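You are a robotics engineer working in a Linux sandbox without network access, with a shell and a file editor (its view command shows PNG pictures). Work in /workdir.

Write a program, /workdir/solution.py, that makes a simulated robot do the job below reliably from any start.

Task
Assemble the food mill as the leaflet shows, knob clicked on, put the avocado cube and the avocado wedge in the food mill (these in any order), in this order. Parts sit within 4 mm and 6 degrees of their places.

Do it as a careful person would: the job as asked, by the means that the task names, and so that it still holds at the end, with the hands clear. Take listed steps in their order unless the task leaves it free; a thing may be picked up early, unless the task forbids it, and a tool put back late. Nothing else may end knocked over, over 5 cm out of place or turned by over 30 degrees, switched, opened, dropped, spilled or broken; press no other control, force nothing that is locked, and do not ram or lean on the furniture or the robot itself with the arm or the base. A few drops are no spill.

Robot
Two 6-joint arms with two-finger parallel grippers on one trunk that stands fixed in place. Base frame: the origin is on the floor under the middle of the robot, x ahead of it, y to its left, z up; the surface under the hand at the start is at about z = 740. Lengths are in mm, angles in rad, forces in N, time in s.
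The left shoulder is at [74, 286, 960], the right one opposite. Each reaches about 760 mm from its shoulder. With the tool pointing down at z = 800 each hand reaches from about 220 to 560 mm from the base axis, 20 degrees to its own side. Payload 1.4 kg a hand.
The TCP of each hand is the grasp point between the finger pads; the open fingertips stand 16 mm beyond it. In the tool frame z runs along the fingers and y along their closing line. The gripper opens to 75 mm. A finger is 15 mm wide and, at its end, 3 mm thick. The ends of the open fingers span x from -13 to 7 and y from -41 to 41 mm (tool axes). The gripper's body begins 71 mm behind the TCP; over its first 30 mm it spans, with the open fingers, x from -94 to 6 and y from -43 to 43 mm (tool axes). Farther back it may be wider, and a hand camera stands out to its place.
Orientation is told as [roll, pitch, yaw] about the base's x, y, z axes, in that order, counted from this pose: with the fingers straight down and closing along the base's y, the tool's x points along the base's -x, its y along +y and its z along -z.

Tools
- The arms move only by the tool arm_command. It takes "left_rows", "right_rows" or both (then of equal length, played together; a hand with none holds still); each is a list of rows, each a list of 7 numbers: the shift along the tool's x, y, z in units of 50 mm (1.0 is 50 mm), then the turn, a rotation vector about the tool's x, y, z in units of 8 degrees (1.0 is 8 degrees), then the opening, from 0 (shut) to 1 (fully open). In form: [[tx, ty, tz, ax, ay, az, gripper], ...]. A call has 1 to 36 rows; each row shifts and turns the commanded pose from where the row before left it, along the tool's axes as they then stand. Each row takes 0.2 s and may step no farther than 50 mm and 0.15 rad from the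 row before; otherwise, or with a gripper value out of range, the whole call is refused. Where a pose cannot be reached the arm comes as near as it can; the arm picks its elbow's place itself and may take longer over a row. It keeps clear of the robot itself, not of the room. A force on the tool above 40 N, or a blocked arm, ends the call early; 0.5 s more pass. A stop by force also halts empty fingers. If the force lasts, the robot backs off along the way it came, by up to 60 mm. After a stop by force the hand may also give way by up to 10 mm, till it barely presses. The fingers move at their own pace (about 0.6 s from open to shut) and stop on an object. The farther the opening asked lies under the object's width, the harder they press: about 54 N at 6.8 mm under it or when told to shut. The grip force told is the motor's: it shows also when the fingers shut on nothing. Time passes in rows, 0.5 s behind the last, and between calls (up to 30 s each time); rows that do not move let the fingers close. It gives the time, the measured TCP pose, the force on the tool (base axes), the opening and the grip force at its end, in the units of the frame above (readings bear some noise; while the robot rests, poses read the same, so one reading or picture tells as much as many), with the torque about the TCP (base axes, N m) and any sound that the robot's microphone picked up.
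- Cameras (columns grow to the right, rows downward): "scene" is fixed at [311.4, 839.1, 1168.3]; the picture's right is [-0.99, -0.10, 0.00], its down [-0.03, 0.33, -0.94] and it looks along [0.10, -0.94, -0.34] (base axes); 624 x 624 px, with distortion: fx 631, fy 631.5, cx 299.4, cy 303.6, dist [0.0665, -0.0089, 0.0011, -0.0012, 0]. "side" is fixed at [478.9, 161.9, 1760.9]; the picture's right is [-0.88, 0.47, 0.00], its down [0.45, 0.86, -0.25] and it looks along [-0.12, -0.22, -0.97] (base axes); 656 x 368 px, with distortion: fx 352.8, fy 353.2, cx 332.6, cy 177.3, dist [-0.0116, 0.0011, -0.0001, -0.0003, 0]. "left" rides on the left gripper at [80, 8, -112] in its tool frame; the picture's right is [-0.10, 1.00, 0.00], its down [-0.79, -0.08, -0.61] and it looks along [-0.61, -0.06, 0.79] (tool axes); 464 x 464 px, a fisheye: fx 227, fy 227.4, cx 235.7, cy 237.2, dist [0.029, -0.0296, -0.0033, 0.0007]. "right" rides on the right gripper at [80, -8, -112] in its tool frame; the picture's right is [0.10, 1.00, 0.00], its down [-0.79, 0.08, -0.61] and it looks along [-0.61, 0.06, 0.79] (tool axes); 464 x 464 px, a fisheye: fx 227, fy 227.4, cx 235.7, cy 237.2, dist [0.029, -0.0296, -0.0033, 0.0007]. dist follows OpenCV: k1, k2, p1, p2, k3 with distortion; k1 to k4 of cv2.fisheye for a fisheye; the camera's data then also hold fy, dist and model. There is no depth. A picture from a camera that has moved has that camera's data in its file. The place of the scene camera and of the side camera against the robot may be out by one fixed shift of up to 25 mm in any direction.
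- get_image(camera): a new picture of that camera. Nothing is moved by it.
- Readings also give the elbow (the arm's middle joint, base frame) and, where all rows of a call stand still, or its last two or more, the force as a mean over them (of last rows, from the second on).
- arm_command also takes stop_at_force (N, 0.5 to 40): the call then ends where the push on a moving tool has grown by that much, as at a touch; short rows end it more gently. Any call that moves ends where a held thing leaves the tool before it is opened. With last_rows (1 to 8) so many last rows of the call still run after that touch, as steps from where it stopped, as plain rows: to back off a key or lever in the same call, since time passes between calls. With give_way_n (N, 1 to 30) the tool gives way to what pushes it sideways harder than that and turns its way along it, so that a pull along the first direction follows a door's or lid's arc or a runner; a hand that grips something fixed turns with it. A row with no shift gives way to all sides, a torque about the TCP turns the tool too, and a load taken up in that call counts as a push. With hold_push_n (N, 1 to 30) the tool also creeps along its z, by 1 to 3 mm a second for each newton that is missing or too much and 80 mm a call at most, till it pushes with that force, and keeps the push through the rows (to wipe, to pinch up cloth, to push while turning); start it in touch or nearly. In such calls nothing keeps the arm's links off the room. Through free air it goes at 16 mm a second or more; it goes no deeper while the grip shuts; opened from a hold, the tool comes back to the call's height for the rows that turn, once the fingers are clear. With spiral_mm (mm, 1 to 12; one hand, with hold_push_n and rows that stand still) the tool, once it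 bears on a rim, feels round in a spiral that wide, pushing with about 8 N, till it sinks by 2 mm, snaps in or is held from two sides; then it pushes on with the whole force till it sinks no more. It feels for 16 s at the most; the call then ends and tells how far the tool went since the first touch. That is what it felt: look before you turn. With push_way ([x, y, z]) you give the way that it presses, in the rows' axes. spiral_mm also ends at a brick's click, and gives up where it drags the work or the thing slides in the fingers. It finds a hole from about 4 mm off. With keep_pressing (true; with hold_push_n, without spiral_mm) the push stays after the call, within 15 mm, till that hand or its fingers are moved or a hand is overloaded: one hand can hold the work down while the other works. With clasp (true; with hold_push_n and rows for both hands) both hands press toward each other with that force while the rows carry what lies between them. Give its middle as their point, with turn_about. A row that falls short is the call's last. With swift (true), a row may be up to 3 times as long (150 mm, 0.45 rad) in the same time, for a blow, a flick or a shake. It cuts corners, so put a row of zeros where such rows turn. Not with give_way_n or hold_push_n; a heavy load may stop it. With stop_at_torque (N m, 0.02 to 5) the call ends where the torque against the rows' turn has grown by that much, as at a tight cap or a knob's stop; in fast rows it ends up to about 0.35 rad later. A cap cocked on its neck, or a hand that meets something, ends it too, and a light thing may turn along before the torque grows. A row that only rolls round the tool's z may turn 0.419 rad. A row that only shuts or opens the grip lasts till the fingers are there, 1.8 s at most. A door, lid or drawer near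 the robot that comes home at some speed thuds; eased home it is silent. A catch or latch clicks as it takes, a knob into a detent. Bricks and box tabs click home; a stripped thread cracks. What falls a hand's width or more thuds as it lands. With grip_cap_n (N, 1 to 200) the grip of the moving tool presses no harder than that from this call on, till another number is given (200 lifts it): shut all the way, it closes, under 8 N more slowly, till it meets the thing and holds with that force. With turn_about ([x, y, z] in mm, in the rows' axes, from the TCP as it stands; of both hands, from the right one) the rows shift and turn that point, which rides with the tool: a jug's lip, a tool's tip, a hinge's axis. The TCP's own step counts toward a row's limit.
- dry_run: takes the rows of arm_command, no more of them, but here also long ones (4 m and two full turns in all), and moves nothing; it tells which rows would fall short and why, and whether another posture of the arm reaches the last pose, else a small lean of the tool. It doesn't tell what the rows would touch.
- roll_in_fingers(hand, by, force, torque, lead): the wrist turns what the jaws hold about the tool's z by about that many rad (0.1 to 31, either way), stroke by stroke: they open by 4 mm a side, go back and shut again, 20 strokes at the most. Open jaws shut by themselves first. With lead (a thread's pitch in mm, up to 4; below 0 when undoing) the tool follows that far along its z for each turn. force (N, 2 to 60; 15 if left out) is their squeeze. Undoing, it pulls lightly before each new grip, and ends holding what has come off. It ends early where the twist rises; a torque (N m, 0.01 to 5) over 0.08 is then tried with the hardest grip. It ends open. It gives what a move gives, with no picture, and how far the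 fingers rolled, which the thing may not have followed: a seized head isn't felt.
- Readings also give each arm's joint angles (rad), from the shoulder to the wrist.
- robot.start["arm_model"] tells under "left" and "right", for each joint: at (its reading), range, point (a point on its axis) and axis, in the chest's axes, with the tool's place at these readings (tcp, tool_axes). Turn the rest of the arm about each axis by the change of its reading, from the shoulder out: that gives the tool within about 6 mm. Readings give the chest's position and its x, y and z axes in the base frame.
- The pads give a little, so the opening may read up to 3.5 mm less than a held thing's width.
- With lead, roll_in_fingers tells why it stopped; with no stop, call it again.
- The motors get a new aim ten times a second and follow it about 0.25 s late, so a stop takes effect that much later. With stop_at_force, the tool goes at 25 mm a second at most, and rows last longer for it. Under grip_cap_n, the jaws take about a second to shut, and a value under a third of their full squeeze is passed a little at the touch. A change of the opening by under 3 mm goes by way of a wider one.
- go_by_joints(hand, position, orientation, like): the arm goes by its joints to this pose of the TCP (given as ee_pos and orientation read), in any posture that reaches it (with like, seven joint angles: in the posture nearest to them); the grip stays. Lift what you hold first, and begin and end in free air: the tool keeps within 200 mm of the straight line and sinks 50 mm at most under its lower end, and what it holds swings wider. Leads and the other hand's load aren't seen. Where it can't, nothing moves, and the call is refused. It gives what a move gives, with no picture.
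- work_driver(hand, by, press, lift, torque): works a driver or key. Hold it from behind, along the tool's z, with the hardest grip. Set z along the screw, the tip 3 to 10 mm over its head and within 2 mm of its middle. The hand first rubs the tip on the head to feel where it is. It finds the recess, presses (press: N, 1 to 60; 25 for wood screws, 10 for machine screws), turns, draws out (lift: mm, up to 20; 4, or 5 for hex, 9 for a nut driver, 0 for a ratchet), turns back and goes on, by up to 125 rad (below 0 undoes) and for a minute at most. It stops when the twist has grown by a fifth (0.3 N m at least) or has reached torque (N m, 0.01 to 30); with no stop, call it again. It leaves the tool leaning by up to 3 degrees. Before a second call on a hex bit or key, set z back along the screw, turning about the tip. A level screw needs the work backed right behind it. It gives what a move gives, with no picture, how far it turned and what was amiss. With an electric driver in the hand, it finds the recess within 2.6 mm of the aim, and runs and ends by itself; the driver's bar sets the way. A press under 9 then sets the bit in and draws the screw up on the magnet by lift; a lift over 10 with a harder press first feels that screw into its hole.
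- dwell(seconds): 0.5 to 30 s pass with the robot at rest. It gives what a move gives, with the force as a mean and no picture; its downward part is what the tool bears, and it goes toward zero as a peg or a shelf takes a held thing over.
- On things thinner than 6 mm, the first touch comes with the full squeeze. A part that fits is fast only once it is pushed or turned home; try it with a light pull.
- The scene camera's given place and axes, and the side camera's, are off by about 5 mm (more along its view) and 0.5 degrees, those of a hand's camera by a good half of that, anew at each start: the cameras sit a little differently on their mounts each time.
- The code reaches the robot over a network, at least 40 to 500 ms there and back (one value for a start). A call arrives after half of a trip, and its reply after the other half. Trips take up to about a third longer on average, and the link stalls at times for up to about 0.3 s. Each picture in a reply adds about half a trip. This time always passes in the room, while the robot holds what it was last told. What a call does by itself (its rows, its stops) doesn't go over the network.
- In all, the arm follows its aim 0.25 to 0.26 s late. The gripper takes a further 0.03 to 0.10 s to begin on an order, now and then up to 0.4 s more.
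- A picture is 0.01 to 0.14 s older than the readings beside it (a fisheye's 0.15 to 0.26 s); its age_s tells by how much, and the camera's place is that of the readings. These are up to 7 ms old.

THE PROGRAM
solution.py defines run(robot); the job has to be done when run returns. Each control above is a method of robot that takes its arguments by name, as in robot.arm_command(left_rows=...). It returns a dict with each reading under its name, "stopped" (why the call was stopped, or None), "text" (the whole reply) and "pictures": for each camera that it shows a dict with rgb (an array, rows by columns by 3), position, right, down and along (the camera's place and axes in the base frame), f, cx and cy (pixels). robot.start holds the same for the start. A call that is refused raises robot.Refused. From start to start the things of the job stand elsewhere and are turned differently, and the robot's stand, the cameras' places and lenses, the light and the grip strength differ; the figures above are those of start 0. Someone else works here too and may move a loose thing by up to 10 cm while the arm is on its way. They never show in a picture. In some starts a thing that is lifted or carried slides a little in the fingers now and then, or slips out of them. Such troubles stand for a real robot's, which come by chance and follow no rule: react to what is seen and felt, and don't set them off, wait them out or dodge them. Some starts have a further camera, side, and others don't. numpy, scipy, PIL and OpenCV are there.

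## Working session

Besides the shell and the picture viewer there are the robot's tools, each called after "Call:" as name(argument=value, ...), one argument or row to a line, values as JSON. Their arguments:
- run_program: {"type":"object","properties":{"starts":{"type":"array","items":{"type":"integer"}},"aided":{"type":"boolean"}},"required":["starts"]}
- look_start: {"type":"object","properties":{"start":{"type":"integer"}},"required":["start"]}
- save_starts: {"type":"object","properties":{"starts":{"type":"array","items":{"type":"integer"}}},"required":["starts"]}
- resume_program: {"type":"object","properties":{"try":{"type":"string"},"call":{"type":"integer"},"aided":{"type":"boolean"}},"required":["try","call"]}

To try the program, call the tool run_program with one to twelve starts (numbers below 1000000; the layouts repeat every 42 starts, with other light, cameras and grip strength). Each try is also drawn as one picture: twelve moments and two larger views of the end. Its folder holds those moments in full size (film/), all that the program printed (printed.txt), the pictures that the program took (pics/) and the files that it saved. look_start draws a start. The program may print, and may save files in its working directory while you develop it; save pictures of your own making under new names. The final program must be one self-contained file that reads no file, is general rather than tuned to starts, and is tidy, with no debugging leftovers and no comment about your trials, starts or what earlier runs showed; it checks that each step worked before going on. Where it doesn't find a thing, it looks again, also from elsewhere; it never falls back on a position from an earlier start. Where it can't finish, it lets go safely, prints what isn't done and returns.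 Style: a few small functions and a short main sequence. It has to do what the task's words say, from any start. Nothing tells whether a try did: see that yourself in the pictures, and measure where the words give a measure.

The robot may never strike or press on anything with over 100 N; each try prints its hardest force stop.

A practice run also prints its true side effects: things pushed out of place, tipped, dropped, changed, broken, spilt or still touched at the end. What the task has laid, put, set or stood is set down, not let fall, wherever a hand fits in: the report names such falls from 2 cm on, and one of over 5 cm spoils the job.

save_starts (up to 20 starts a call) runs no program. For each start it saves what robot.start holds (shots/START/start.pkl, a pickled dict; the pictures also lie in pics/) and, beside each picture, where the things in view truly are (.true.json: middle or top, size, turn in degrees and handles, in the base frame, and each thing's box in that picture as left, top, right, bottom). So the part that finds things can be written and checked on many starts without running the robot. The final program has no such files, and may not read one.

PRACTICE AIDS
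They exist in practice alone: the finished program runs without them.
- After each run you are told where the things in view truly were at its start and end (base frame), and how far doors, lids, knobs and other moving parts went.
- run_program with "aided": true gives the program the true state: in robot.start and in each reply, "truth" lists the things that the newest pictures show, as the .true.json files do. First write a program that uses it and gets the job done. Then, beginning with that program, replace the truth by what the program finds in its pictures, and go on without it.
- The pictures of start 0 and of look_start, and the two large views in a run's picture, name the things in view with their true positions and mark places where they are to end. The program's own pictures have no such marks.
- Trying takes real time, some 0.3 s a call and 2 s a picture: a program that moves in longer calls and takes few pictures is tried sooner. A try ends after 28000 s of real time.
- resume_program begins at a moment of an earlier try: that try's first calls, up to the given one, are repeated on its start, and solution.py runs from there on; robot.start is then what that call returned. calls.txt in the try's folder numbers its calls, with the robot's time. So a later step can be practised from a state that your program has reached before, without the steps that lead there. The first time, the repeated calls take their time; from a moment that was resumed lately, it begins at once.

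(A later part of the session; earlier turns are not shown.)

```bash
cd /workdir; cat src/c_hand.py src/d_map.py src/e_arm.py
```

```text
# ---------------------------------------------------------------- the hand's shape, in the tool frame

FINGER = np.array([  # z, x of the back, thickness; the front is at x = 7
    [15, -6, 2.5], [8, -12.5, 3.5], [0, -20, 5], [-10, -28, 6.6], [-16, -33, 8.6], [-26, -43, 12.9],
    [-34, -53, 16.2], [-42, -66, 19.5], [-50, -85, 22], [-54, -94, 23], [-70, -94, 24]])
FINGER_EDGE = np.array([  # the open finger's outline as the hand's own camera sees it
    [7, 57.0, -42], [7, 53.7, -34], [7, 49.95, -25], [7, 46.1, -16], [7, 44.15, -10], [7, 42.45, 0], [7, 41.0, 8],
    [7, 39.8, 14.4], [7, 37.5, 14.4], [-4.3, 37.5, 14.4], [-6.4, 37.5, 12], [-13.8, 37.5, 4], [-19.7, 37.5, -4],
    [-25.9, 37.5, -14], [-33.7, 37.5, -26]])
OPEN_FINGERS = Shape(lines=[(FINGER_EDGE[::-1], LIGHTER), (FINGER_EDGE * [1, -1, 1], LIGHTER)])


def hand_solids(width):
    """Convex pieces: slices of both fingers, then the slide, the body and the wrist."""
    cuts = [box([back, width / 2, z], [7, width / 2 + thick, z]) for z, back, thick in FINGER]
    slices = [np.vstack(pair) * [1, side, 1] for pair in zip(cuts, cuts[1:]) for side in (1, -1)]
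    return slices + [box([-92, -width / 2 - 24, -72], [7, width / 2 + 24, -62]),
                     box([-94, -45, -100], [6, 45, -70]), lathe((31, -95), (31, -200)) - [HAND[0], 0, 0]]


def mask_hand(view):
    """Mark the hand itself, and the black corners, as not usable."""
    hidden = np.ones(view.clear.shape, np.uint8)
    cv2.circle(hidden, tuple(view.centre.astype(int)), 240, 0, -1)
    for solid in hand_solids(view.width):
        hull = cv2.convexHull(view.project(apply(view.tool, solid)).astype(np.float32))
        cv2.fillConvexPoly(hidden, np.round(hull).astype(np.int32), 1)
    view.clear = 1 - cv2.dilate(hidden, np.ones((4, 4)), borderValue=1, borderType=cv2.BORDER_CONSTANT).astype(np.float32)


def find_mount(views):
    """The camera's true pose on the hand, from where the open fingers show in these views."""
    stated, first = views[0].arm.stated, views[0]
    tries = stated @ nudge(grid(*[np.arange(-7.5, 8, 1.5)] * 2, np.arange(-12, 13, 1.5), [0], [0], [0]))
    rough = tries[edge_score(OPEN_FINGERS, first, first.tool, first.frame @ inv(tries)).argmax()]
    x, _ = fit(OPEN_FINGERS, views, lambda x, view: view.frame @ inv(rough @ nudge(x)), [3, 3, 3, 0.1, 0.1, 0.1])
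    return rough @ nudge(x)
# ---------------------------------------------------------------- self-calibration from matched features

PLAY = np.radians([0.2, 0.15, 0.15, 0.2, 0.25, 0.25])
WORK_AREA = np.array([[150, -520], [760, 520]])


def counter_grid(step, z=TABLE):
    x, y = (np.arange(low, high, step) for low, high in WORK_AREA.T)
    return grid(x, y, [z]).reshape(len(x), len(y), 3)


def add_features(view):
    grey = cv2.cvtColor(view.rgb, cv2.COLOR_RGB2GRAY)
    sift = cv2.SIFT_create(contrastThreshold=0.012, edgeThreshold=8, enable_precise_upscale=True)
    keys, codes = sift.detectAndCompute(grey, cv2.erode(view.clear.astype(np.uint8), np.ones((9, 9))))
    small = [i for i, key in enumerate(keys) if key.size < 9]
    view.spots = view.rays(np.array([keys[i].pt for i in small]).reshape(-1, 2))
    view.codes = np.sqrt(codes[small] / codes[small].sum(1, keepdims=True)) if small else np.zeros((0, 128))


def tones(view):
    """Redness, yellowness and lightness of each pixel, as logarithms."""
    red, green, blue = np.log(cv2.GaussianBlur(view.rgb.astype(np.float32), (0, 0), 0.6) + 6).transpose(2, 0, 1)
    return np.dstack([red - green, green - blue, (red + green + blue) / 3])


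def wood_tone(views):
    """The counter's tones in one camera's pictures; all colours are judged against them."""
    seen = np.vstack([tones(view)[::4, ::4].reshape(-1, 3) for view in views])
    return np.median(seen[(np.abs(seen - [0.27, 0.4, 5.2]) < [0.13, 0.2, 0.5]).all(1)], 0)


def rising(value, low, high):
    return np.clip((value - low) / (high - low), 0, 1)


def add_colours(view):
    """For each colour, how surely each pixel has it."""
    red, yellow, light = (tones(view) - view.arm.wood).astype(np.float32).transpose(2, 0, 1)
    black = rising(light, -0.55, -0.85) * rising(red, 0.25, 0.1)
    view.colour = {
        'wood': rising(np.abs(red), 0.2, 0.12) * rising(yellow, -0.2, -0.1) * rising(yellow, 0.32, 0.2) * rising(light, -0.7, -0.5),
        'red': rising(red, 0.3, 0.5) * rising(yellow, 0.05, -0.1) * rising(yellow, -0.6, -0.5),
        'green': rising(red, -0.2, -0.32) * rising(yellow, -0.05, 0.1),
        'yellow': rising(yellow, 0.15, 0.3) * rising(np.abs(red + 0.05), 0.25, 0.18) * rising(light, -0.8, -0.6),
        'blue': rising(red + yellow, -0.85, -1.05),
        'grey': rising(red + yellow, -0.1, -0.3) * rising(red + yellow, -1.0, -0.8) * (1 - black),
        'black': black}


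def add_grain(view):
    """The counter's wood grain as seen from straight above, and where a whole patch of it shows."""
    places = counter_grid(1.5)
    pixels = view.project(places)
    light = np.log(sample(view.rgb.astype(np.float32).sum(2), pixels) + 10)
    steep = np.linalg.norm(places - view.eye, axis=-1) < 1.8 * (view.eye[2] - TABLE)
    wood = (sample(view.colour['wood'] * view.clear, pixels) > 0.3) & steep
    view.grain = cv2.GaussianBlur(light, (0, 0), 1.2) - cv2.GaussianBlur(light, (0, 0), 4)
    view.grain_clear = ndimage.minimum_filter(wood, 37, mode='constant')
    view.grain_frame = view.frame


def grain_rays(view, cells):
    return unit(apply(inv(view.grain_frame), np.c_[WORK_AREA[0] + 1.5 * cells, np.full(len(cells), TABLE)]))


def match_grain(a, b):
    """Rays of the patches of counter that two views share."""
    found = []
    for row, column in 16 * np.argwhere((a.grain_clear & b.grain_clear)[::16, ::16]):
        if min(row, column, len(a.grain) - row - 1, len(a.grain[0]) - column - 1) < 24:
            continue
        score = cv2.matchTemplate(b.grain[row - 24:row + 25, column - 24:column + 25],
                                  a.grain[row - 14:row + 15, column - 14:column + 15], cv2.TM_CCOEFF_NORMED)
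        r, c = np.unravel_index(score.argmax(), score.shape)
        if score[r, c] > 0.65 and 0 < r < 20 and 0 < c < 20:
            slope = np.array([score[r + 1, c] - score[r - 1, c], score[r, c + 1] - score[r, c - 1]]) / 2
            bend = 2 * score[r, c] - np.array([score[r + 1, c] + score[r - 1, c], score[r, c + 1] + score[r, c - 1]])
            if bend.min() > 0.02:
                found.append([row, column, *(slope / bend + [row + r - 10, column + c - 10])])
    found = np.reshape(found, (-1, 4))
    return grain_rays(a, found[:, :2]), grain_rays(b, found[:, 2:])


def match_features(a, b, limit):
    """Rays of the features that two views share."""
    if min(len(a.codes), len(b.codes)) < 3:
        return np.zeros((0, 3)), np.zeros((0, 3))
    likeness = a.codes @ b.codes.T
    best, rows = likeness.argmax(1), np.arange(len(likeness))
    second, first = np.partition(likeness, -2, axis=1)[:, -2:].T
    good = (likeness.argmax(0)[best] == rows) & (1 - first < 0.56 * (1 - second))
    good &= np.abs(skew(a.frame, a.spots, b.frame, b.spots[best])) < limit
    return a.spots[good], b.spots[best[good]]


def turned(frames, rays):
    return (frames[..., :3, :3] @ rays[..., None])[..., 0]


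def skew(frames_a, rays_a, frames_b, rays_b):
    """How far (px) two rays are from meeting."""
    b, base = turned(frames_b, rays_b), frames_b[..., :3, 3] - frames_a[..., :3, 3]
    cross_a, cross_b = np.cross(base, turned(frames_a, rays_a)), np.cross(base, b)
    return 227 * np.sum(cross_a * b, -1) / np.sqrt(np.sum(cross_a ** 2 + cross_b ** 2, -1) + 1)


def land(frames, rays, z=TABLE):
    """Where rays meet a level plane."""
    eye, way = frames[..., :3, 3], turned(frames, rays)
    return eye + way * (z - eye[..., 2:]) / way[..., 2:]


def apart_on_counter(frames_a, rays_a, frames_b, rays_b):
    gap = (land(frames_a, rays_a) - land(frames_b, rays_b))[..., :2] * [0.7, 0.4]
    return gap.reshape(gap.shape[:-2] + (-1,))


class Atlas:
    """All pictures so far. What they share tells how far each joint is from its reading."""

    def __init__(self):
        self.views, self.ties = [], []

    def add(self, view, limit):
        mask_hand(view)
        add_colours(view)
        add_features(view)
        gaps = [np.linalg.norm(old.eye - view.eye) for old in self.views]
        unlike = [gap + 200 * np.linalg.norm(old.frame[:3, :3] - view.frame[:3, :3]) for old, gap in zip(self.views, gaps)]
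        for i in [i for i in np.argsort(unlike) if gaps[i] > 30][:8]:
            self.ties.append((i, len(self.views), skew, *match_features(self.views[i], view, limit)))
        self.views.append(view)

    def anchor(self, first=0):
        """Tie the views from first on to the counter's plane by its grain."""
        for view in self.views[first:]:
            add_grain(view)
        self.ties += [(i, j, apart_on_counter, *match_grain(self.views[i], self.views[j]))
                      for i, j, measure, _, _ in self.ties if j >= first and measure is skew]

    def adjust(self, widths, first=0):
        """Solve for the joint errors of the views from first on; widths (px) damp false matches."""
        ties = [tie for tie in self.ties if tie[1] >= first and len(tie[3])]
        free, steps = self.views[first:], np.vstack([np.zeros(6), 1e-4 * np.eye(6)])
        for width in widths:
            stiff, pull = self.expectation(free, first == 0)
            frames = {k: self.views[k].camera(self.views[k].error + steps)[:, None] for tie in ties for k in tie[:2]}
            for i, j, measure, rays_i, rays_j in ties:
                a, b = frames[i], frames[j]
                miss = measure(a[0], rays_i, b[0], rays_j)
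                slope = 1e4 * (np.vstack([measure(a[1:], rays_i, b[0], rays_j), measure(a[0], rays_i, b[1:], rays_j)]) - miss)
                slots = (6 * (np.array([[i], [j]]) - first) + np.arange(6)).ravel()
                slope, slots = slope[slots >= 0], slots[slots >= 0]
                trust = 4 / (1 + (miss / width) ** 2) ** 2 / max(1, width ** 2)
                stiff[np.ix_(slots, slots)] += slope * trust @ slope.T
                pull[slots] += slope @ (trust * miss)
            for view, change in zip(free, np.linalg.solve(stiff, pull).reshape(-1, 6)):
                view.correct(view.error - change)

    @staticmethod
    def expectation(views, learn):
        """Joint errors lie near each arm's offsets, or near each other while those are being learnt."""
        same = np.array([[a.arm is b.arm for b in views] for a in views])
        cover = np.kron(np.eye(len(views)), np.diag(PLAY ** 2)) + learn * np.kron(same, np.radians(3) ** 2 * np.eye(6))
        stiff = inv(cover)
        return stiff, stiff @ np.ravel([view.error - (not learn) * view.arm.offset for view in views])
# ---------------------------------------------------------------- the arms

def six(frame):
    """Shift in mm and rotation vector in degrees of a pose."""
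    turn = Rotation.from_matrix(frame[..., :3, :3].reshape(-1, 3, 3)).as_rotvec().reshape(frame.shape[:-2] + (3,))
    return np.concatenate([frame[..., :3, 3], np.degrees(turn)], -1)


def slide(start, end, shares):
    """Poses on the straight way between two poses."""
    return start @ nudge(np.outer(shares, six(inv(start) @ end)))


class Arm:
    """Its true joint angles are the readings q plus error; aim is the pose that it was last told."""

    def __init__(self, robot, name):
        self.robot, self.name, self.side = robot, name, 1 if name == 'right' else -1
        self.offset = self.error = np.zeros(6)
        self.read(robot.start)
        self.aim, self.opening = forward(self.side, self.q), 75.0
        self.mount = self.stated = inv(self.aim) @ picture_frame(robot.start['pictures'][name])

    def read(self, reply):
        turn = Rotation.from_euler('xyz', reply[self.name + '_orientation']).as_matrix()
        self.q = inverse(self.side, pose(reply[self.name + '_ee_pos'], turn) @ spin('y', np.pi))
        self.width, self.reply = reply[self.name + '_width'], reply

    @property
    def tool(self):
        return forward(self.side, self.q + self.error)

    def rows(self, aims):
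        steps = six(inv(np.array([self.aim, *aims[:-1]])) @ aims) / [50, 50, 50, 8, 8, 8]
        return [[*step, self.opening / 75] for step in steps.tolist()]

    def send(self, aims, **how):
        for first in range(0, len(aims), 36):
            part = aims[first:first + 36]
            self.read(self.robot.arm_command(**{self.name + '_rows': self.rows(part)}, **how))
            self.aim = part[-1]
            if self.reply['stopped']:
                self.aim = forward(self.side, self.q)
                return False
        return True

    def swing(self, q, step=35):
        """By the joints to these true angles."""
        start, end = inverse(self.side, self.aim), q - self.error
        travel = np.abs(np.diff(forward(self.side, np.linspace(start, end, 11)), axis=0))
        count = int(10 * max(np.linalg.norm(travel[:, :3, 3], axis=1).max() / step, travel[:, :3, :3].max() / 0.08)) + 2
        return self.send(forward(self.side, np.linspace(start, end, count + 1)[[*range(1, count + 1), -1]]))
```

```bash
cd /workdir; cat build.py rec.py x2.py offl.py dev.py tab.py; ls runs runs/008_start86
```

```text
import glob,sys
s='\n\n'.join(open(f).read().rstrip()+'\n' for f in sorted(glob.glob('/workdir/src/*.py')))
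for f in sys.argv[1:]: s+='\n\n'+open(f).read()
open('/workdir/solution.py','w').write(s);print(len(s.splitlines()),'lines')
import pickle, time, traceback
class Recorder:
    def __init__(s, robot):
        s.robot, s.start, s.Refused, s.log = robot, robot.start, robot.Refused, []
    def __getattr__(s, name):
        if name.startswith('__'): raise AttributeError(name)
        def call(**k):
            r = getattr(s.robot, name)(**k)
            s.log.append((name, k, {**r, 'pictures': {c: {**p, 'rgb': cv2.imencode('.png', p['rgb'])[1]} for c, p in r.get('pictures', {}).items()}}))
            return r
        return call
    def save(s): pickle.dump((s.start, s.log), open('rec.pkl', 'wb'))
SURVEY = [(300, 330, 0, -10, 0), (290, 120, -20, -10, 0), (430, 0, -40, 10, 0), (545, 40, -25, 28, 0),
          (550, 140, -15, 28, -80), (540, 360, 10, 20, 0), (400, 290, 70, 20, 0), (360, 290, -80, 20, 0)]
def run(robot):
    robot=Recorder(robot)
    arms=[Arm(robot,'left'),Arm(robot,'right')]
    park=lambda a:a.swing(inverse(a.side,pointing([280,-400*a.side,1010],-0.3*a.side)))
    park(arms[1])
    for a in arms:
        for x,y,h,p,r in SURVEY:
            T=pointing([x,-a.side*y,945],-a.side*np.radians(h),np.radians(p))@spin('z',a.side*np.radians(r))
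            a.swing(inverse(a.side,T));robot.get_image(camera=a.name)
            if np.abs(a.tool-T).max()>10: print(a.name,x,y,(a.tool-T)[:3,3])
        park(a)
    robot.save()
from dev import *
import os
def loadrec(run):
    st,log=pickle.load(open(f'runs/{run}/rec.pkl','rb'))
    for n,k,r in log:
        for p in r.get('pictures',{}).values(): p['rgb']=cv2.imdecode(p['rgb'],-1)
    return st,log
class Fake:
    def __init__(s,st): s.start=st
def rawviews(run):
    st,log=loadrec(run);arms={h:Arm(Fake(st),h) for h in('left','right')};V=[];T={t['name']:t for t in st.get('truth',[])}
    for i,(n,k,r) in enumerate(log):
        for t in r.get('truth') or []: T[t['name']]=t
        if n=='get_image':
            v=View(r['pictures'][k['camera']],arms[k['camera']]);v.call=i+1;v.qread=arms[k['camera']].q;V.append(v)
        elif 'left_ee_pos' in r:
            for a in arms.values(): a.read(r)
    return V,arms,T
RUNS=sorted(os.path.basename(d) for d in glob.glob('runs/008_*'))
def survey(run,cache=True):
    f=f'runs/{run}/cal.pkl'
    V,arms,T=rawviews(run);V=V[:16];at=Atlas()
    C=pickle.load(open(f,'rb')) if cache and os.path.exists(f) else None
    for a in arms.values():
        vs=[v for v in V if v.arm is a];a.mount=C[1][a.name] if C else find_mount(vs[2:6]);a.wood=wood_tone(vs)
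        for v in vs: v.correct(v.error)
    if C:
        for v,e in zip(V,C[0]): v.correct(e);mask_hand(v);add_colours(v)
        at.views=V
    else:
        for v in V: at.add(v,30)
        at.adjust([8,4,2,1,.7]);at.anchor();at.adjust([6,4,2,1,.7,.5,.5])
        pickle.dump(([v.error for v in V],{h:a.mount for h,a in arms.items()}),open(f,'wb'))
    for a in arms.values(): a.offset=a.error=np.median([v.error for v in V if v.arm is a],0)
    return at,V,arms,T
PAL={'wood':(120,80,40),'red':(255,0,0),'green':(0,255,0),'yellow':(255,255,0),'blue':(0,0,255),'grey':(255,255,255),'black':(255,0,255)}
def classes(v): return np.clip(sum(v.colour[k][...,None]*np.array(c) for k,c in PAL.items())*v.clear[...,None],0,255).astype(np.uint8)
import glob,pickle,json,time,sys
for f in sorted(glob.glob('/workdir/src/*.py')): exec(compile(open(f).read(),f,'exec'))
from sheet import sheet,lab
np.set_printoptions(precision=2,suppress=True,linewidth=200)
def picframe(p):
    return pose(p['position'],Rotation.from_matrix(np.array([p['right'],p['down'],p['along']]).T).as_matrix())
def readframe(r,h): return pose(r[h+'_ee_pos'],Rotation.from_euler('xyz',r[h+'_orientation']).as_matrix())@spin('y',np.pi)
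def draw(view,items,size=464,pad=12,g=1,centre=None,r=None,text=''):
    P=[view.project(apply(f,s.outline(view,f,2.0)[0])) if isinstance(s,Shape) else view.project(apply(f,s)) for s,f in items]
    A=np.vstack(P) if sum(map(len,P)) else np.array([[0,0],[464,464.]])
    c=(A.min(0)+A.max(0))/2 if centre is None else np.array(centre,float);r=r or min(232,(A.max(0)-A.min(0)).max()/2+pad);k=size/2/r
    M=np.array([[k,0,size/2-k*c[0]],[0,k,size/2-k*c[1]]])
    im=cv2.warpAffine((255*(view.rgb/255.)**g).astype(np.uint8),M,(size,size),flags=cv2.INTER_CUBIC)
    for p,col in zip(P,[(0,255,0),(0,80,255),(255,0,255),(0,255,255),(255,255,0),(255,0,0),(255,255,255)]*3):
        for u in p@M[:,:2].T+M[:,2]: cv2.circle(im,(int(u[0]*4),int(u[1]*4)),3,col,-1,cv2.LINE_AA,2)
    return lab(im,text)
import json,glob,pickle,sys,os
def truth(s):
    T={}
    for f in glob.glob(f'shots/{s}/pics/*.true.json'):
        for t in json.load(open(f))['things']: T.setdefault(t['name'],t)
    return T
if __name__=='__main__':
  names=['yellow pudding basin','mill hopper','sieve disc','crank paddle','oak peg board','coil spring','lock knob','avocado cube','avocado wedge']
  for s in list(range(46))+[84,85]:
    if not os.path.exists(f'shots/{s}'): continue
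    T=truth(s)
    print(s,end=' ')
    for n in names:
        t=T.get(n)
        if not t: print(n[:5],'??',end=' | ');continue
        print(n.split()[-1][:4],*[int(v) for v in t['centre']],f"y{int(t['yaw'])}",f"T{t['tilt']}" if t['tilt'] else '',end='| ')
    print()
runs:
004_start2
005_start2
006_start4
007_start2
008_start126
008_start47
008_start50
008_start51
008_start58
008_start59
008_start65
008_start67
008_start69
008_start73
008_start77
008_start86

runs/008_start86:
cal.pkl
calls.txt
film
film.png
pics
printed.txt
rec.pkl
solution.py
```

```bash
cd /workdir; python3 tab.py; cat sheet.py; ls start0/pics; cat start0/pics/000_scene.true.json 2>/dev/null | head -c 3000; cat runs/008_start86/calls.txt | head -20
```

```text
0 basi 426 0 776 y-91 | hopp 434 218 774 y78 | disc 549 -183 793 y20 | padd 407 -229 773 y118 T50| boar 400 -172 757 y-90 | spri 194 -115 750 y-92 | knob 312 49 749 y48 | cube 266 -282 756 y87 | wedg 264 -224 756 y99 | 
1 basi 353 -87 776 y166 | hopp 358 172 774 y154 | disc 545 -276 793 y84 | padd 318 -388 767 y33 T57| boar 400 -272 757 y-90 | spri 547 -140 750 y15 | knob 378 -408 749 y-177 | cube 263 -239 756 y-109 | wedg 250 -296 756 y-97 | 
2 basi 491 20 776 y-92 | hopp 432 249 774 y108 | disc 580 -140 793 y-90 | padd 461 -186 800 y5 T2| boar 453 -214 757 y-85 | spri 267 -219 754 y11 | knob 257 -138 749 y74 | cube 325 -273 756 y120 | wedg 291 -226 756 y132 | 
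3 basi 368 42 776 y22 | hopp 471 313 774 y74 | disc 581 -123 793 y-90 | padd 463 -160 800 y-6 T2| boar 449 -186 757 y-96 | spri 332 -263 750 y116 | knob 280 -212 749 y109 | cube 546 36 756 y-114 | wedg 528 -20 756 y-102 | 
4 basi 556 130 776 y-179 | hopp 496 347 774 y97 | disc 583 -14 793 y-82 | padd 343 -10 767 y33 T57| boar 461 -58 757 y-95 | spri 492 -166 750 y-147 | knob 470 14 761 y36 | cube 361 131 756 y-172 | wedg 305 117 756 y-160 | 
5 basi 378 117 776 y-103 | hopp 390 335 774 y-91 | disc 544 -16 793 y-89 | padd 415 -53 800 y5 T2| boar 407 -82 757 y-85 | spri 533 114 750 y29 | knob 279 -192 752 y-165 T85| cube 240 -136 756 y-10 | wedg 298 -140 756 y2 | 
6 basi 370 111 776 y-96 | hopp 413 355 774 y86 | disc 469 -81 793 y-95 | padd 310 -68 800 y-1 T2| boar 299 -96 757 y-91 | spri 370 -207 750 y0 | knob 207 -53 749 y156 | cube 213 95 756 y-84 | wedg 226 38 756 y-72 | 
7 basi 528 102 776 y-73 | hopp 555 346 774 y78 | disc 638 -69 793 y-77 | padd 510 -94 800 y0 T2| boar 500 -122 757 y-90 | spri 557 -259 750 y-33 | knob 659 97 749 y-96 | cube 334 -165 756 y35 | wedg 377 -126 756 y47 | 
8 basi 436 -28 776 y88 | hopp 397 163 774 y172 | disc 529 -187 793 y15 | padd 275 -95 767 y-55 T57| boar 386 -237 757 y-82 | spri 254 -304 750 y-79 | knob 310 -243 752 y-112 T143| cube 259 -222 756 y96 | wedg 248 -166 756 y108 | 
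9 basi 445 29 776 y16 | hopp 452 248 774 y-164 | disc 586 -154 793 y-98 | padd 497 -181 773 y51 T65| boar 450 -172 757 y-90 | spri 301 3 750 y105 | knob 624 38 749 y31 | cube 320 -206 756 y97 | wedg 307 -149 756 y109 | 
10 basi 502 122 776 y-94 | hopp 446 348 774 y-34 | disc 570 -43 793 y-82 | padd 348 79 767 y-64 T57| boar 450 -72 757 y-90 | spri 330 -147 750 y159 | knob 611 -146 749 y60 | cube 287 -50 756 y8 | wedg 343 -36 756 y20 | 
11 basi 428 -62 776 y-51 | hopp 446 188 774 y101 | disc 535 -244 793 y-85 | padd 412 -234 800 y-5 T2| boar 400 -260 757 y-95 | spri 193 -208 750 y39 | knob 433 -394 749 y-149 | cube 281 -216 756 y-98 | wedg 278 -274 756 y-86 | 
12 basi 457 65 776 y-90 | hopp 434 298 774 y-125 | disc 582 -113 793 y-84 | padd 349 -161 767 y-88 T57| boar 453 -165 757 y-92 | spri 286 -10 750 y35 | knob 353 -283 749 y50 | cube 274 -73 756 y-93 | wedg 277 -131 756 y-81 | 
13 basi 524 -95 776 y-89 | hopp 443 131 774 y78 | disc 627 -296 793 y-88 | padd 494 -278 800 y-6 T2| boar 481 -305 757 y-96 | spri 406 -30 750 y-127 | knob 632 -128 749 y-61 | cube 357 -197 756 y102 | wedg 340 -141 756 y114 | 
14 basi 468 -19 776 y-89 | hopp 387 201 774 y-85 | disc 325 -262 793 y-20 | padd 556 -152 767 y131 T57| boar 450 -222 757 y-90 | spri 560 -302 750 y170 | knob 380 -169 749 y0 | cube 345 -120 756 y172 | wedg 287 -118 756 y-176 | 
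15 basi 479 5 776 y170 | hopp 386 240 774 y64 | disc 511 -142 793 y-90 | padd 400 -231 773 y116 T50| oak p ?? | spri 315 -137 750 y47 | knob 532 -235 749 y-3 | cube 245 -119 756 y86 | wedg 243 -61 756 y98 | 
16 basi 418 121 776 y-4 | hopp 331 345 774 y77 | disc 482 -86 793 y-89 | padd 299 152 767 y84 T57| boar 367 -129 757 y-89 | spri 386 -238 750 y-164 | knob 396 -140 761 y-85 | cube 251 -147 756 y164 | wedg 194 -137 756 y176 | 
17 basi 465 -82 776 y-153 | hopp 379 170 774 y64 | disc 540 -243 793 y-84 | padd 319 -294 771 y-83 T71| boar 402 -296 757 y-95 | spri 294 -405 750 y-5 | knob 540 -327 749 y129 | cube 269 -104 756 y-59 | wedg 304 -151 756 y-47 | 
18 basi 440 104 776 y-93 | hopp 346 348 774 y35 | disc 523 -33 793 y-90 | padd 405 -44 800 y-4 T2| boar 393 -71 757 y-94 | spri 251 -138 750 y-80 | knob 394 -195 749 y38 | cube 274 77 756 y-122 | wedg 248 25 756 y-110 | 
19 basi 357 73 776 y88 | hopp 550 237 774 y95 | disc 590 -42 793 y-83 | padd 459 -75 800 y-12 T2| boar 443 -100 757 y-102 | spri 245 -58 750 y-28 | knob 483 87 749 y-170 | cube 314 -129 756 y78 | wedg 319 -72 756 y90 | 
20 basi 441 -81 776 y150 | hopp 462 175 774 y61 | disc 590 -259 793 y-97 | padd 460 -244 800 y0 T2| boar 450 -272 757 y-90 | spri 582 -130 750 y49 | knob 420 -369 749 y-46 | cube 331 -331 756 y-108 | wedg 319 -388 756 y-96 | 
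21 basi 497 -39 776 y-83 | hopp 406 194 774 y55 | disc 607 -199 793 y-111 | padd 461 -228 800 y0 T2| boar 451 -256 757 y-90 | spri 363 -85 750 y-110 | knob 317 -328 749 y-103 | cube 330 -165 756 y115 | wedg 300 -115 756 y127 | 
22 basi 510 -53 776 y-87 | hopp 458 142 774 y-176 | disc 630 -190 793 y-90 | padd 498 -218 800 y15 T2| boar 496 -248 757 y-75 | spri 392 -125 750 y122 | knob 335 -60 749 y14 | cube 373 -203 756 y-105 | wedg 364 -260 756 y-93 | 
23 basi 393 -75 776 y-174 | hopp 454 169 774 y112 | disc 636 -215 793 y-104 | padd 588 -50 767 y30 T57| boar 500 -272 757 y-90 | spri 684 -78 747 y47 T90| knob 656 -124 749 y-93 | cube 381 -263 756 y-86 | wedg 391 -320 756 y-74 | 
24 basi 465 60 776 y-90 | hopp 403 234 774 y-177 | disc 594 -114 793 y-88 | padd 329 97 767 y88 T57| boar 465 -116 757 y-88 | spri 563 39 750 y-113 | knob 464 -107 761 y-43 | cube 330 -175 756 y64 | wedg 350 -121 756 y76 | 
25 basi 435 90 776 y26 | hopp 438 328 774 y91 | disc 215 57 793 y71 | padd 317 -185 773 y119 T50| boar 350 -122 757 y-90 | spri 296 81 750 y118 | knob 391 -239 749 y-43 | cube 186 -122 756 y22 | wedg 238 -95 756 y34 | 
26 basi 503 19 776 y-91 | hopp 436 208 774 y-178 | disc 607 -128 793 y-77 | padd 442 -173 800 y15 T2| boar 439 -202 757 y-75 | spri 476 -315 750 y-104 | knob 321 -130 749 y55 | cube 352 -23 756 y75 | wedg 361 34 756 y87 | 
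27 basi 544 -27 776 y-81 | hopp 391 190 774 y95 | disc 634 -220 793 y-87 | padd 316 -230 767 y132 T57| boar 487 -235 757 y-94 | spri 403 -18 750 y60 | knob 396 -279 749 y-27 T180| cube 340 -146 756 y54 | wedg 368 -96 756 y66 | 
28 basi 577 -11 776 y-96 | hopp 470 181 774 y-2 | disc 407 9 793 y153 | padd 432 -326 767 y-163 T57| boar 500 -222 757 y-90 | spri 569 -270 750 y126 | knob 609 -256 749 y11 | cube 370 -218 756 y-117 | wedg 349 -272 756 y-105 | 
29 basi 359 77 776 y-104 | hopp 380 332 774 y-119 | disc 497 -116 793 y-75 | padd 363 -104 800 y5 T2| boar 355 -133 757 y-85 | spri 228 -221 750 y-160 | knob 237 -15 749 y-16 | cube 217 -94 756 y-97 | wedg 216 -152 756 y-85 | 
30 basi 520 11 776 y-6 | hopp 410 320 774 y73 | disc 580 -150 793 y-79 | padd 315 14 767 y-114 T57| boar 450 -172 757 y-90 | spri 248 -242 750 y-155 | knob 344 -294 749 y-166 | cube 329 -71 756 y71 | wedg 342 -14 756 y83 | 
31 basi 319 31 776 y-1 | hopp 396 210 774 y7 | disc 580 -141 793 y-91 | padd 319 -255 767 y3 T57| boar 453 -209 757 y-98 | spri 462 -206 762 y160 | knob 440 -61 749 y155 | cube 553 42 756 y-157 | wedg 503 13 756 y-145 | 
32 basi 358 19 776 y106 | hopp 478 269 774 y97 | disc 568 -16 793 y-87 | padd 532 -138 800 y0 T2| boar 522 -166 757 y-90 | spri 482 25 750 y43 | knob 481 -295 749 y82 | cube 372 -176 756 y-120 | wedg 348 -229 756 y-108 | 
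33 basi 386 -99 776 y171 | hopp 354 143 774 y-130 | disc 532 -210 793 y-94 | padd 408 -288 800 y-16 T2| boar 390 -312 757 y-106 | spri 384 -375 762 y-90 | knob 263 -115 749 y-2 | cube 270 -285 756 y-99 | wedg 267 -343 756 y-87 | 
34 basi 415 -40 776 y-90 | hopp 369 173 774 y-169 | disc 530 -218 793 y-89 | padd 368 -144 771 y-144 T71| boar 400 -222 757 y-90 | spri 311 -26 750 y80 | knob 518 -24 749 y-38 | cube 255 -122 756 y-67 | wedg 283 -172 756 y-55 | 
35 basi 495 -67 776 y-95 | hopp 443 151 774 y97 | disc 643 -175 793 y-99 | padd 473 -214 800 y-7 T2| boar 459 -241 757 y-97 | spri 529 -374 750 y10 | knob 678 -45 749 y-163 | cube 344 -284 756 y-104 | wedg 335 -342 756 y-92 | 
36 basi 354 123 776 y17 | hopp 380 331 774 y-170 | disc 530 -90 793 y-90 | padd 333 -113 771 y-74 T71| boar 415 -120 757 y-87 | spri 501 -201 750 y-89 | knob 533 -165 749 y139 | cube 274 -108 756 y102 | wedg 255 -53 756 y114 | 
37 basi 370 -73 776 y-86 | hopp 328 148 774 y99 | disc 540 -292 793 y-92 | padd 446 -247 773 y69 T65| boar 395 -269 757 y-93 | spri 553 -113 750 y164 | knob 516 -117 749 y-167 | cube 241 -264 756 y-94 | wedg 243 -322 756 y-82 | 
38 basi 520 -89 776 y-103 | hopp 453 147 774 y-136 | disc 634 -275 793 y-78 | padd 341 -181 767 y-78 T57| boar 500 -272 757 y-90 | spri 674 -174 750 y16 | knob 407 -229 749 y-89 | cube 382 -338 756 y-136 | wedg 345 -382 756 y-124 | 
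39 basi 423 31 776 y-169 | hopp 331 226 774 y171 | disc 488 -143 793 y-98 | padd 252 -243 767 y79 T57| boar 350 -172 757 y-90 | spri 467 -222 750 y-95 | knob 304 -25 749 y-125 | cube 226 65 756 y-109 | wedg 213 8 756 y-97 | 
40 basi 415 -90 776 y-90 | hopp 409 80 774 y-180 | disc 539 -288 793 y-168 | padd 374 -263 800 y-2 T2| boar 363 -291 757 y-92 | spri 309 -66 750 y-158 | knob 522 -87 749 y134 | cube 281 -128 756 y110 | wedg 256 -76 756 y122 | 
41 basi 491 -19 776 y-90 | hopp 396 234 774 y-127 | disc 587 -159 793 y-97 | padd 454 -184 800 y1 T2| boar 444 -212 757 y-89 | spri 497 -357 750 y-21 | knob 298 -114 749 y95 | cube 332 -285 756 y81 | wedg 335 -227 756 y93 | 
42 basi 426 0 776 y-91 | hopp 434 219 774 y78 | disc 549 -182 793 y20 | padd 407 -229 773 y118 T50| boar 400 -172 757 y-90 | spri 194 -115 750 y-92 | knob 312 49 749 y48 | cube 266 -282 756 y87 | wedg 264 -224 756 y99 | 
43 basi 353 -87 776 y166 | hopp 358 172 774 y154 | disc 545 -276 793 y84 | padd 318 -388 767 y33 T57| boar 400 -272 757 y-90 | spri 547 -140 750 y15 | knob 378 -408 749 y-177 | cube 263 -239 756 y-109 | wedg 250 -296 756 y-97 | 
44 basi 491 20 776 y-92 | hopp 432 249 774 y108 | disc 580 -140 793 y-90 | padd 461 -186 800 y5 T2| boar 453 -214 757 y-85 | spri 266 -219 754 y11 | knob 257 -138 749 y74 | cube 325 -273 756 y120 | wedg 291 -226 756 y132 | 
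45 basi 368 42 776 y22 | hopp 471 313 774 y74 | disc 582 -123 793 y-89 | padd 463 -159 800 y-6 T2| boar 449 -186 757 y-96 | spri 332 -263 750 y116 | knob 280 -212 749 y109 | cube 546 36 756 y-114 | wedg 528 -20 756 y-102 | 
84 basi 426 0 776 y-91 | hopp 434 218 774 y78 | disc 549 -183 793 y20 | padd 407 -229 773 y118 T50| boar 400 -172 757 y-90 | spri 194 -115 750 y-92 | knob 312 49 749 y48 | cube 266 -282 756 y87 | wedg 264 -224 756 y99 | 
85 basi 353 -87 776 y166 | hopp 358 172 774 y154 | disc 545 -276 793 y84 | padd 318 -388 767 y33 T57| boar 400 -272 757 y-90 | spri 547 -140 750 y15 | knob 378 -408 749 y-177 | cube 263 -239 756 y-109 | wedg 250 -296 756 y-97 | 
import pickle,sys,cv2,numpy as np
def sheet(ims,cols=4,out='v/a.png',scale=1):
    ims=[cv2.resize(i,None,fx=scale,fy=scale,interpolation=cv2.INTER_CUBIC) if scale!=1 else i for i in ims]
    h=max(i.shape[0] for i in ims);w=max(i.shape[1] for i in ims)
    ims=[np.pad(i,((0,h-i.shape[0]),(0,w-i.shape[1]),(0,0))) for i in ims]
    while len(ims)%cols: ims.append(np.zeros_like(ims[0]))
    cv2.imwrite(out,np.vstack([np.hstack(ims[i:i+cols]) for i in range(0,len(ims),cols)])[...,::-1])
def lab(i,t):
    i=np.ascontiguousarray(i).copy();cv2.putText(i,str(t),(3,14),0,0.5,(0,255,255),1);return i
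if __name__=='__main__':
    L=pickle.load(open(sys.argv[1]+'/log.pkl','rb'))['log']
    idx=eval(sys.argv[2]); c=eval(sys.argv[3]) if len(sys.argv)>3 else (0,464,0,464); sc=float(sys.argv[4]) if len(sys.argv)>4 else 1
    ims=[lab(cv2.resize(L[i]['pic']['rgb'][c[0]:c[1],c[2]:c[3]],None,fx=sc,fy=sc,interpolation=cv2.INTER_CUBIC),f"{i} {L[i]['tag']}") for i in idx]
    sheet(ims,cols=int(sys.argv[5]) if len(sys.argv)>5 else 4)
000_left.json
000_left.png
000_right.json
000_right.png
000_scene.json
000_scene.png
000_side.json
000_side.png
1 2.7 s arm_command
2 5.6 s arm_command
3 5.8 s get_image
4 8.5 s arm_command
5 8.7 s get_image
6 11.3 s arm_command
7 11.5 s get_image
8 13.7 s arm_command
9 13.9 s get_image
10 18.3 s arm_command
11 18.5 s get_image
12 24.4 s arm_command
13 24.6 s get_image
14 28.6 s arm_command
15 28.8 s get_image
16 36.7 s arm_command
17 36.9 s get_image
18 42.5 s arm_command
19 44.5 s arm_command
20 44.7 s get_image
```

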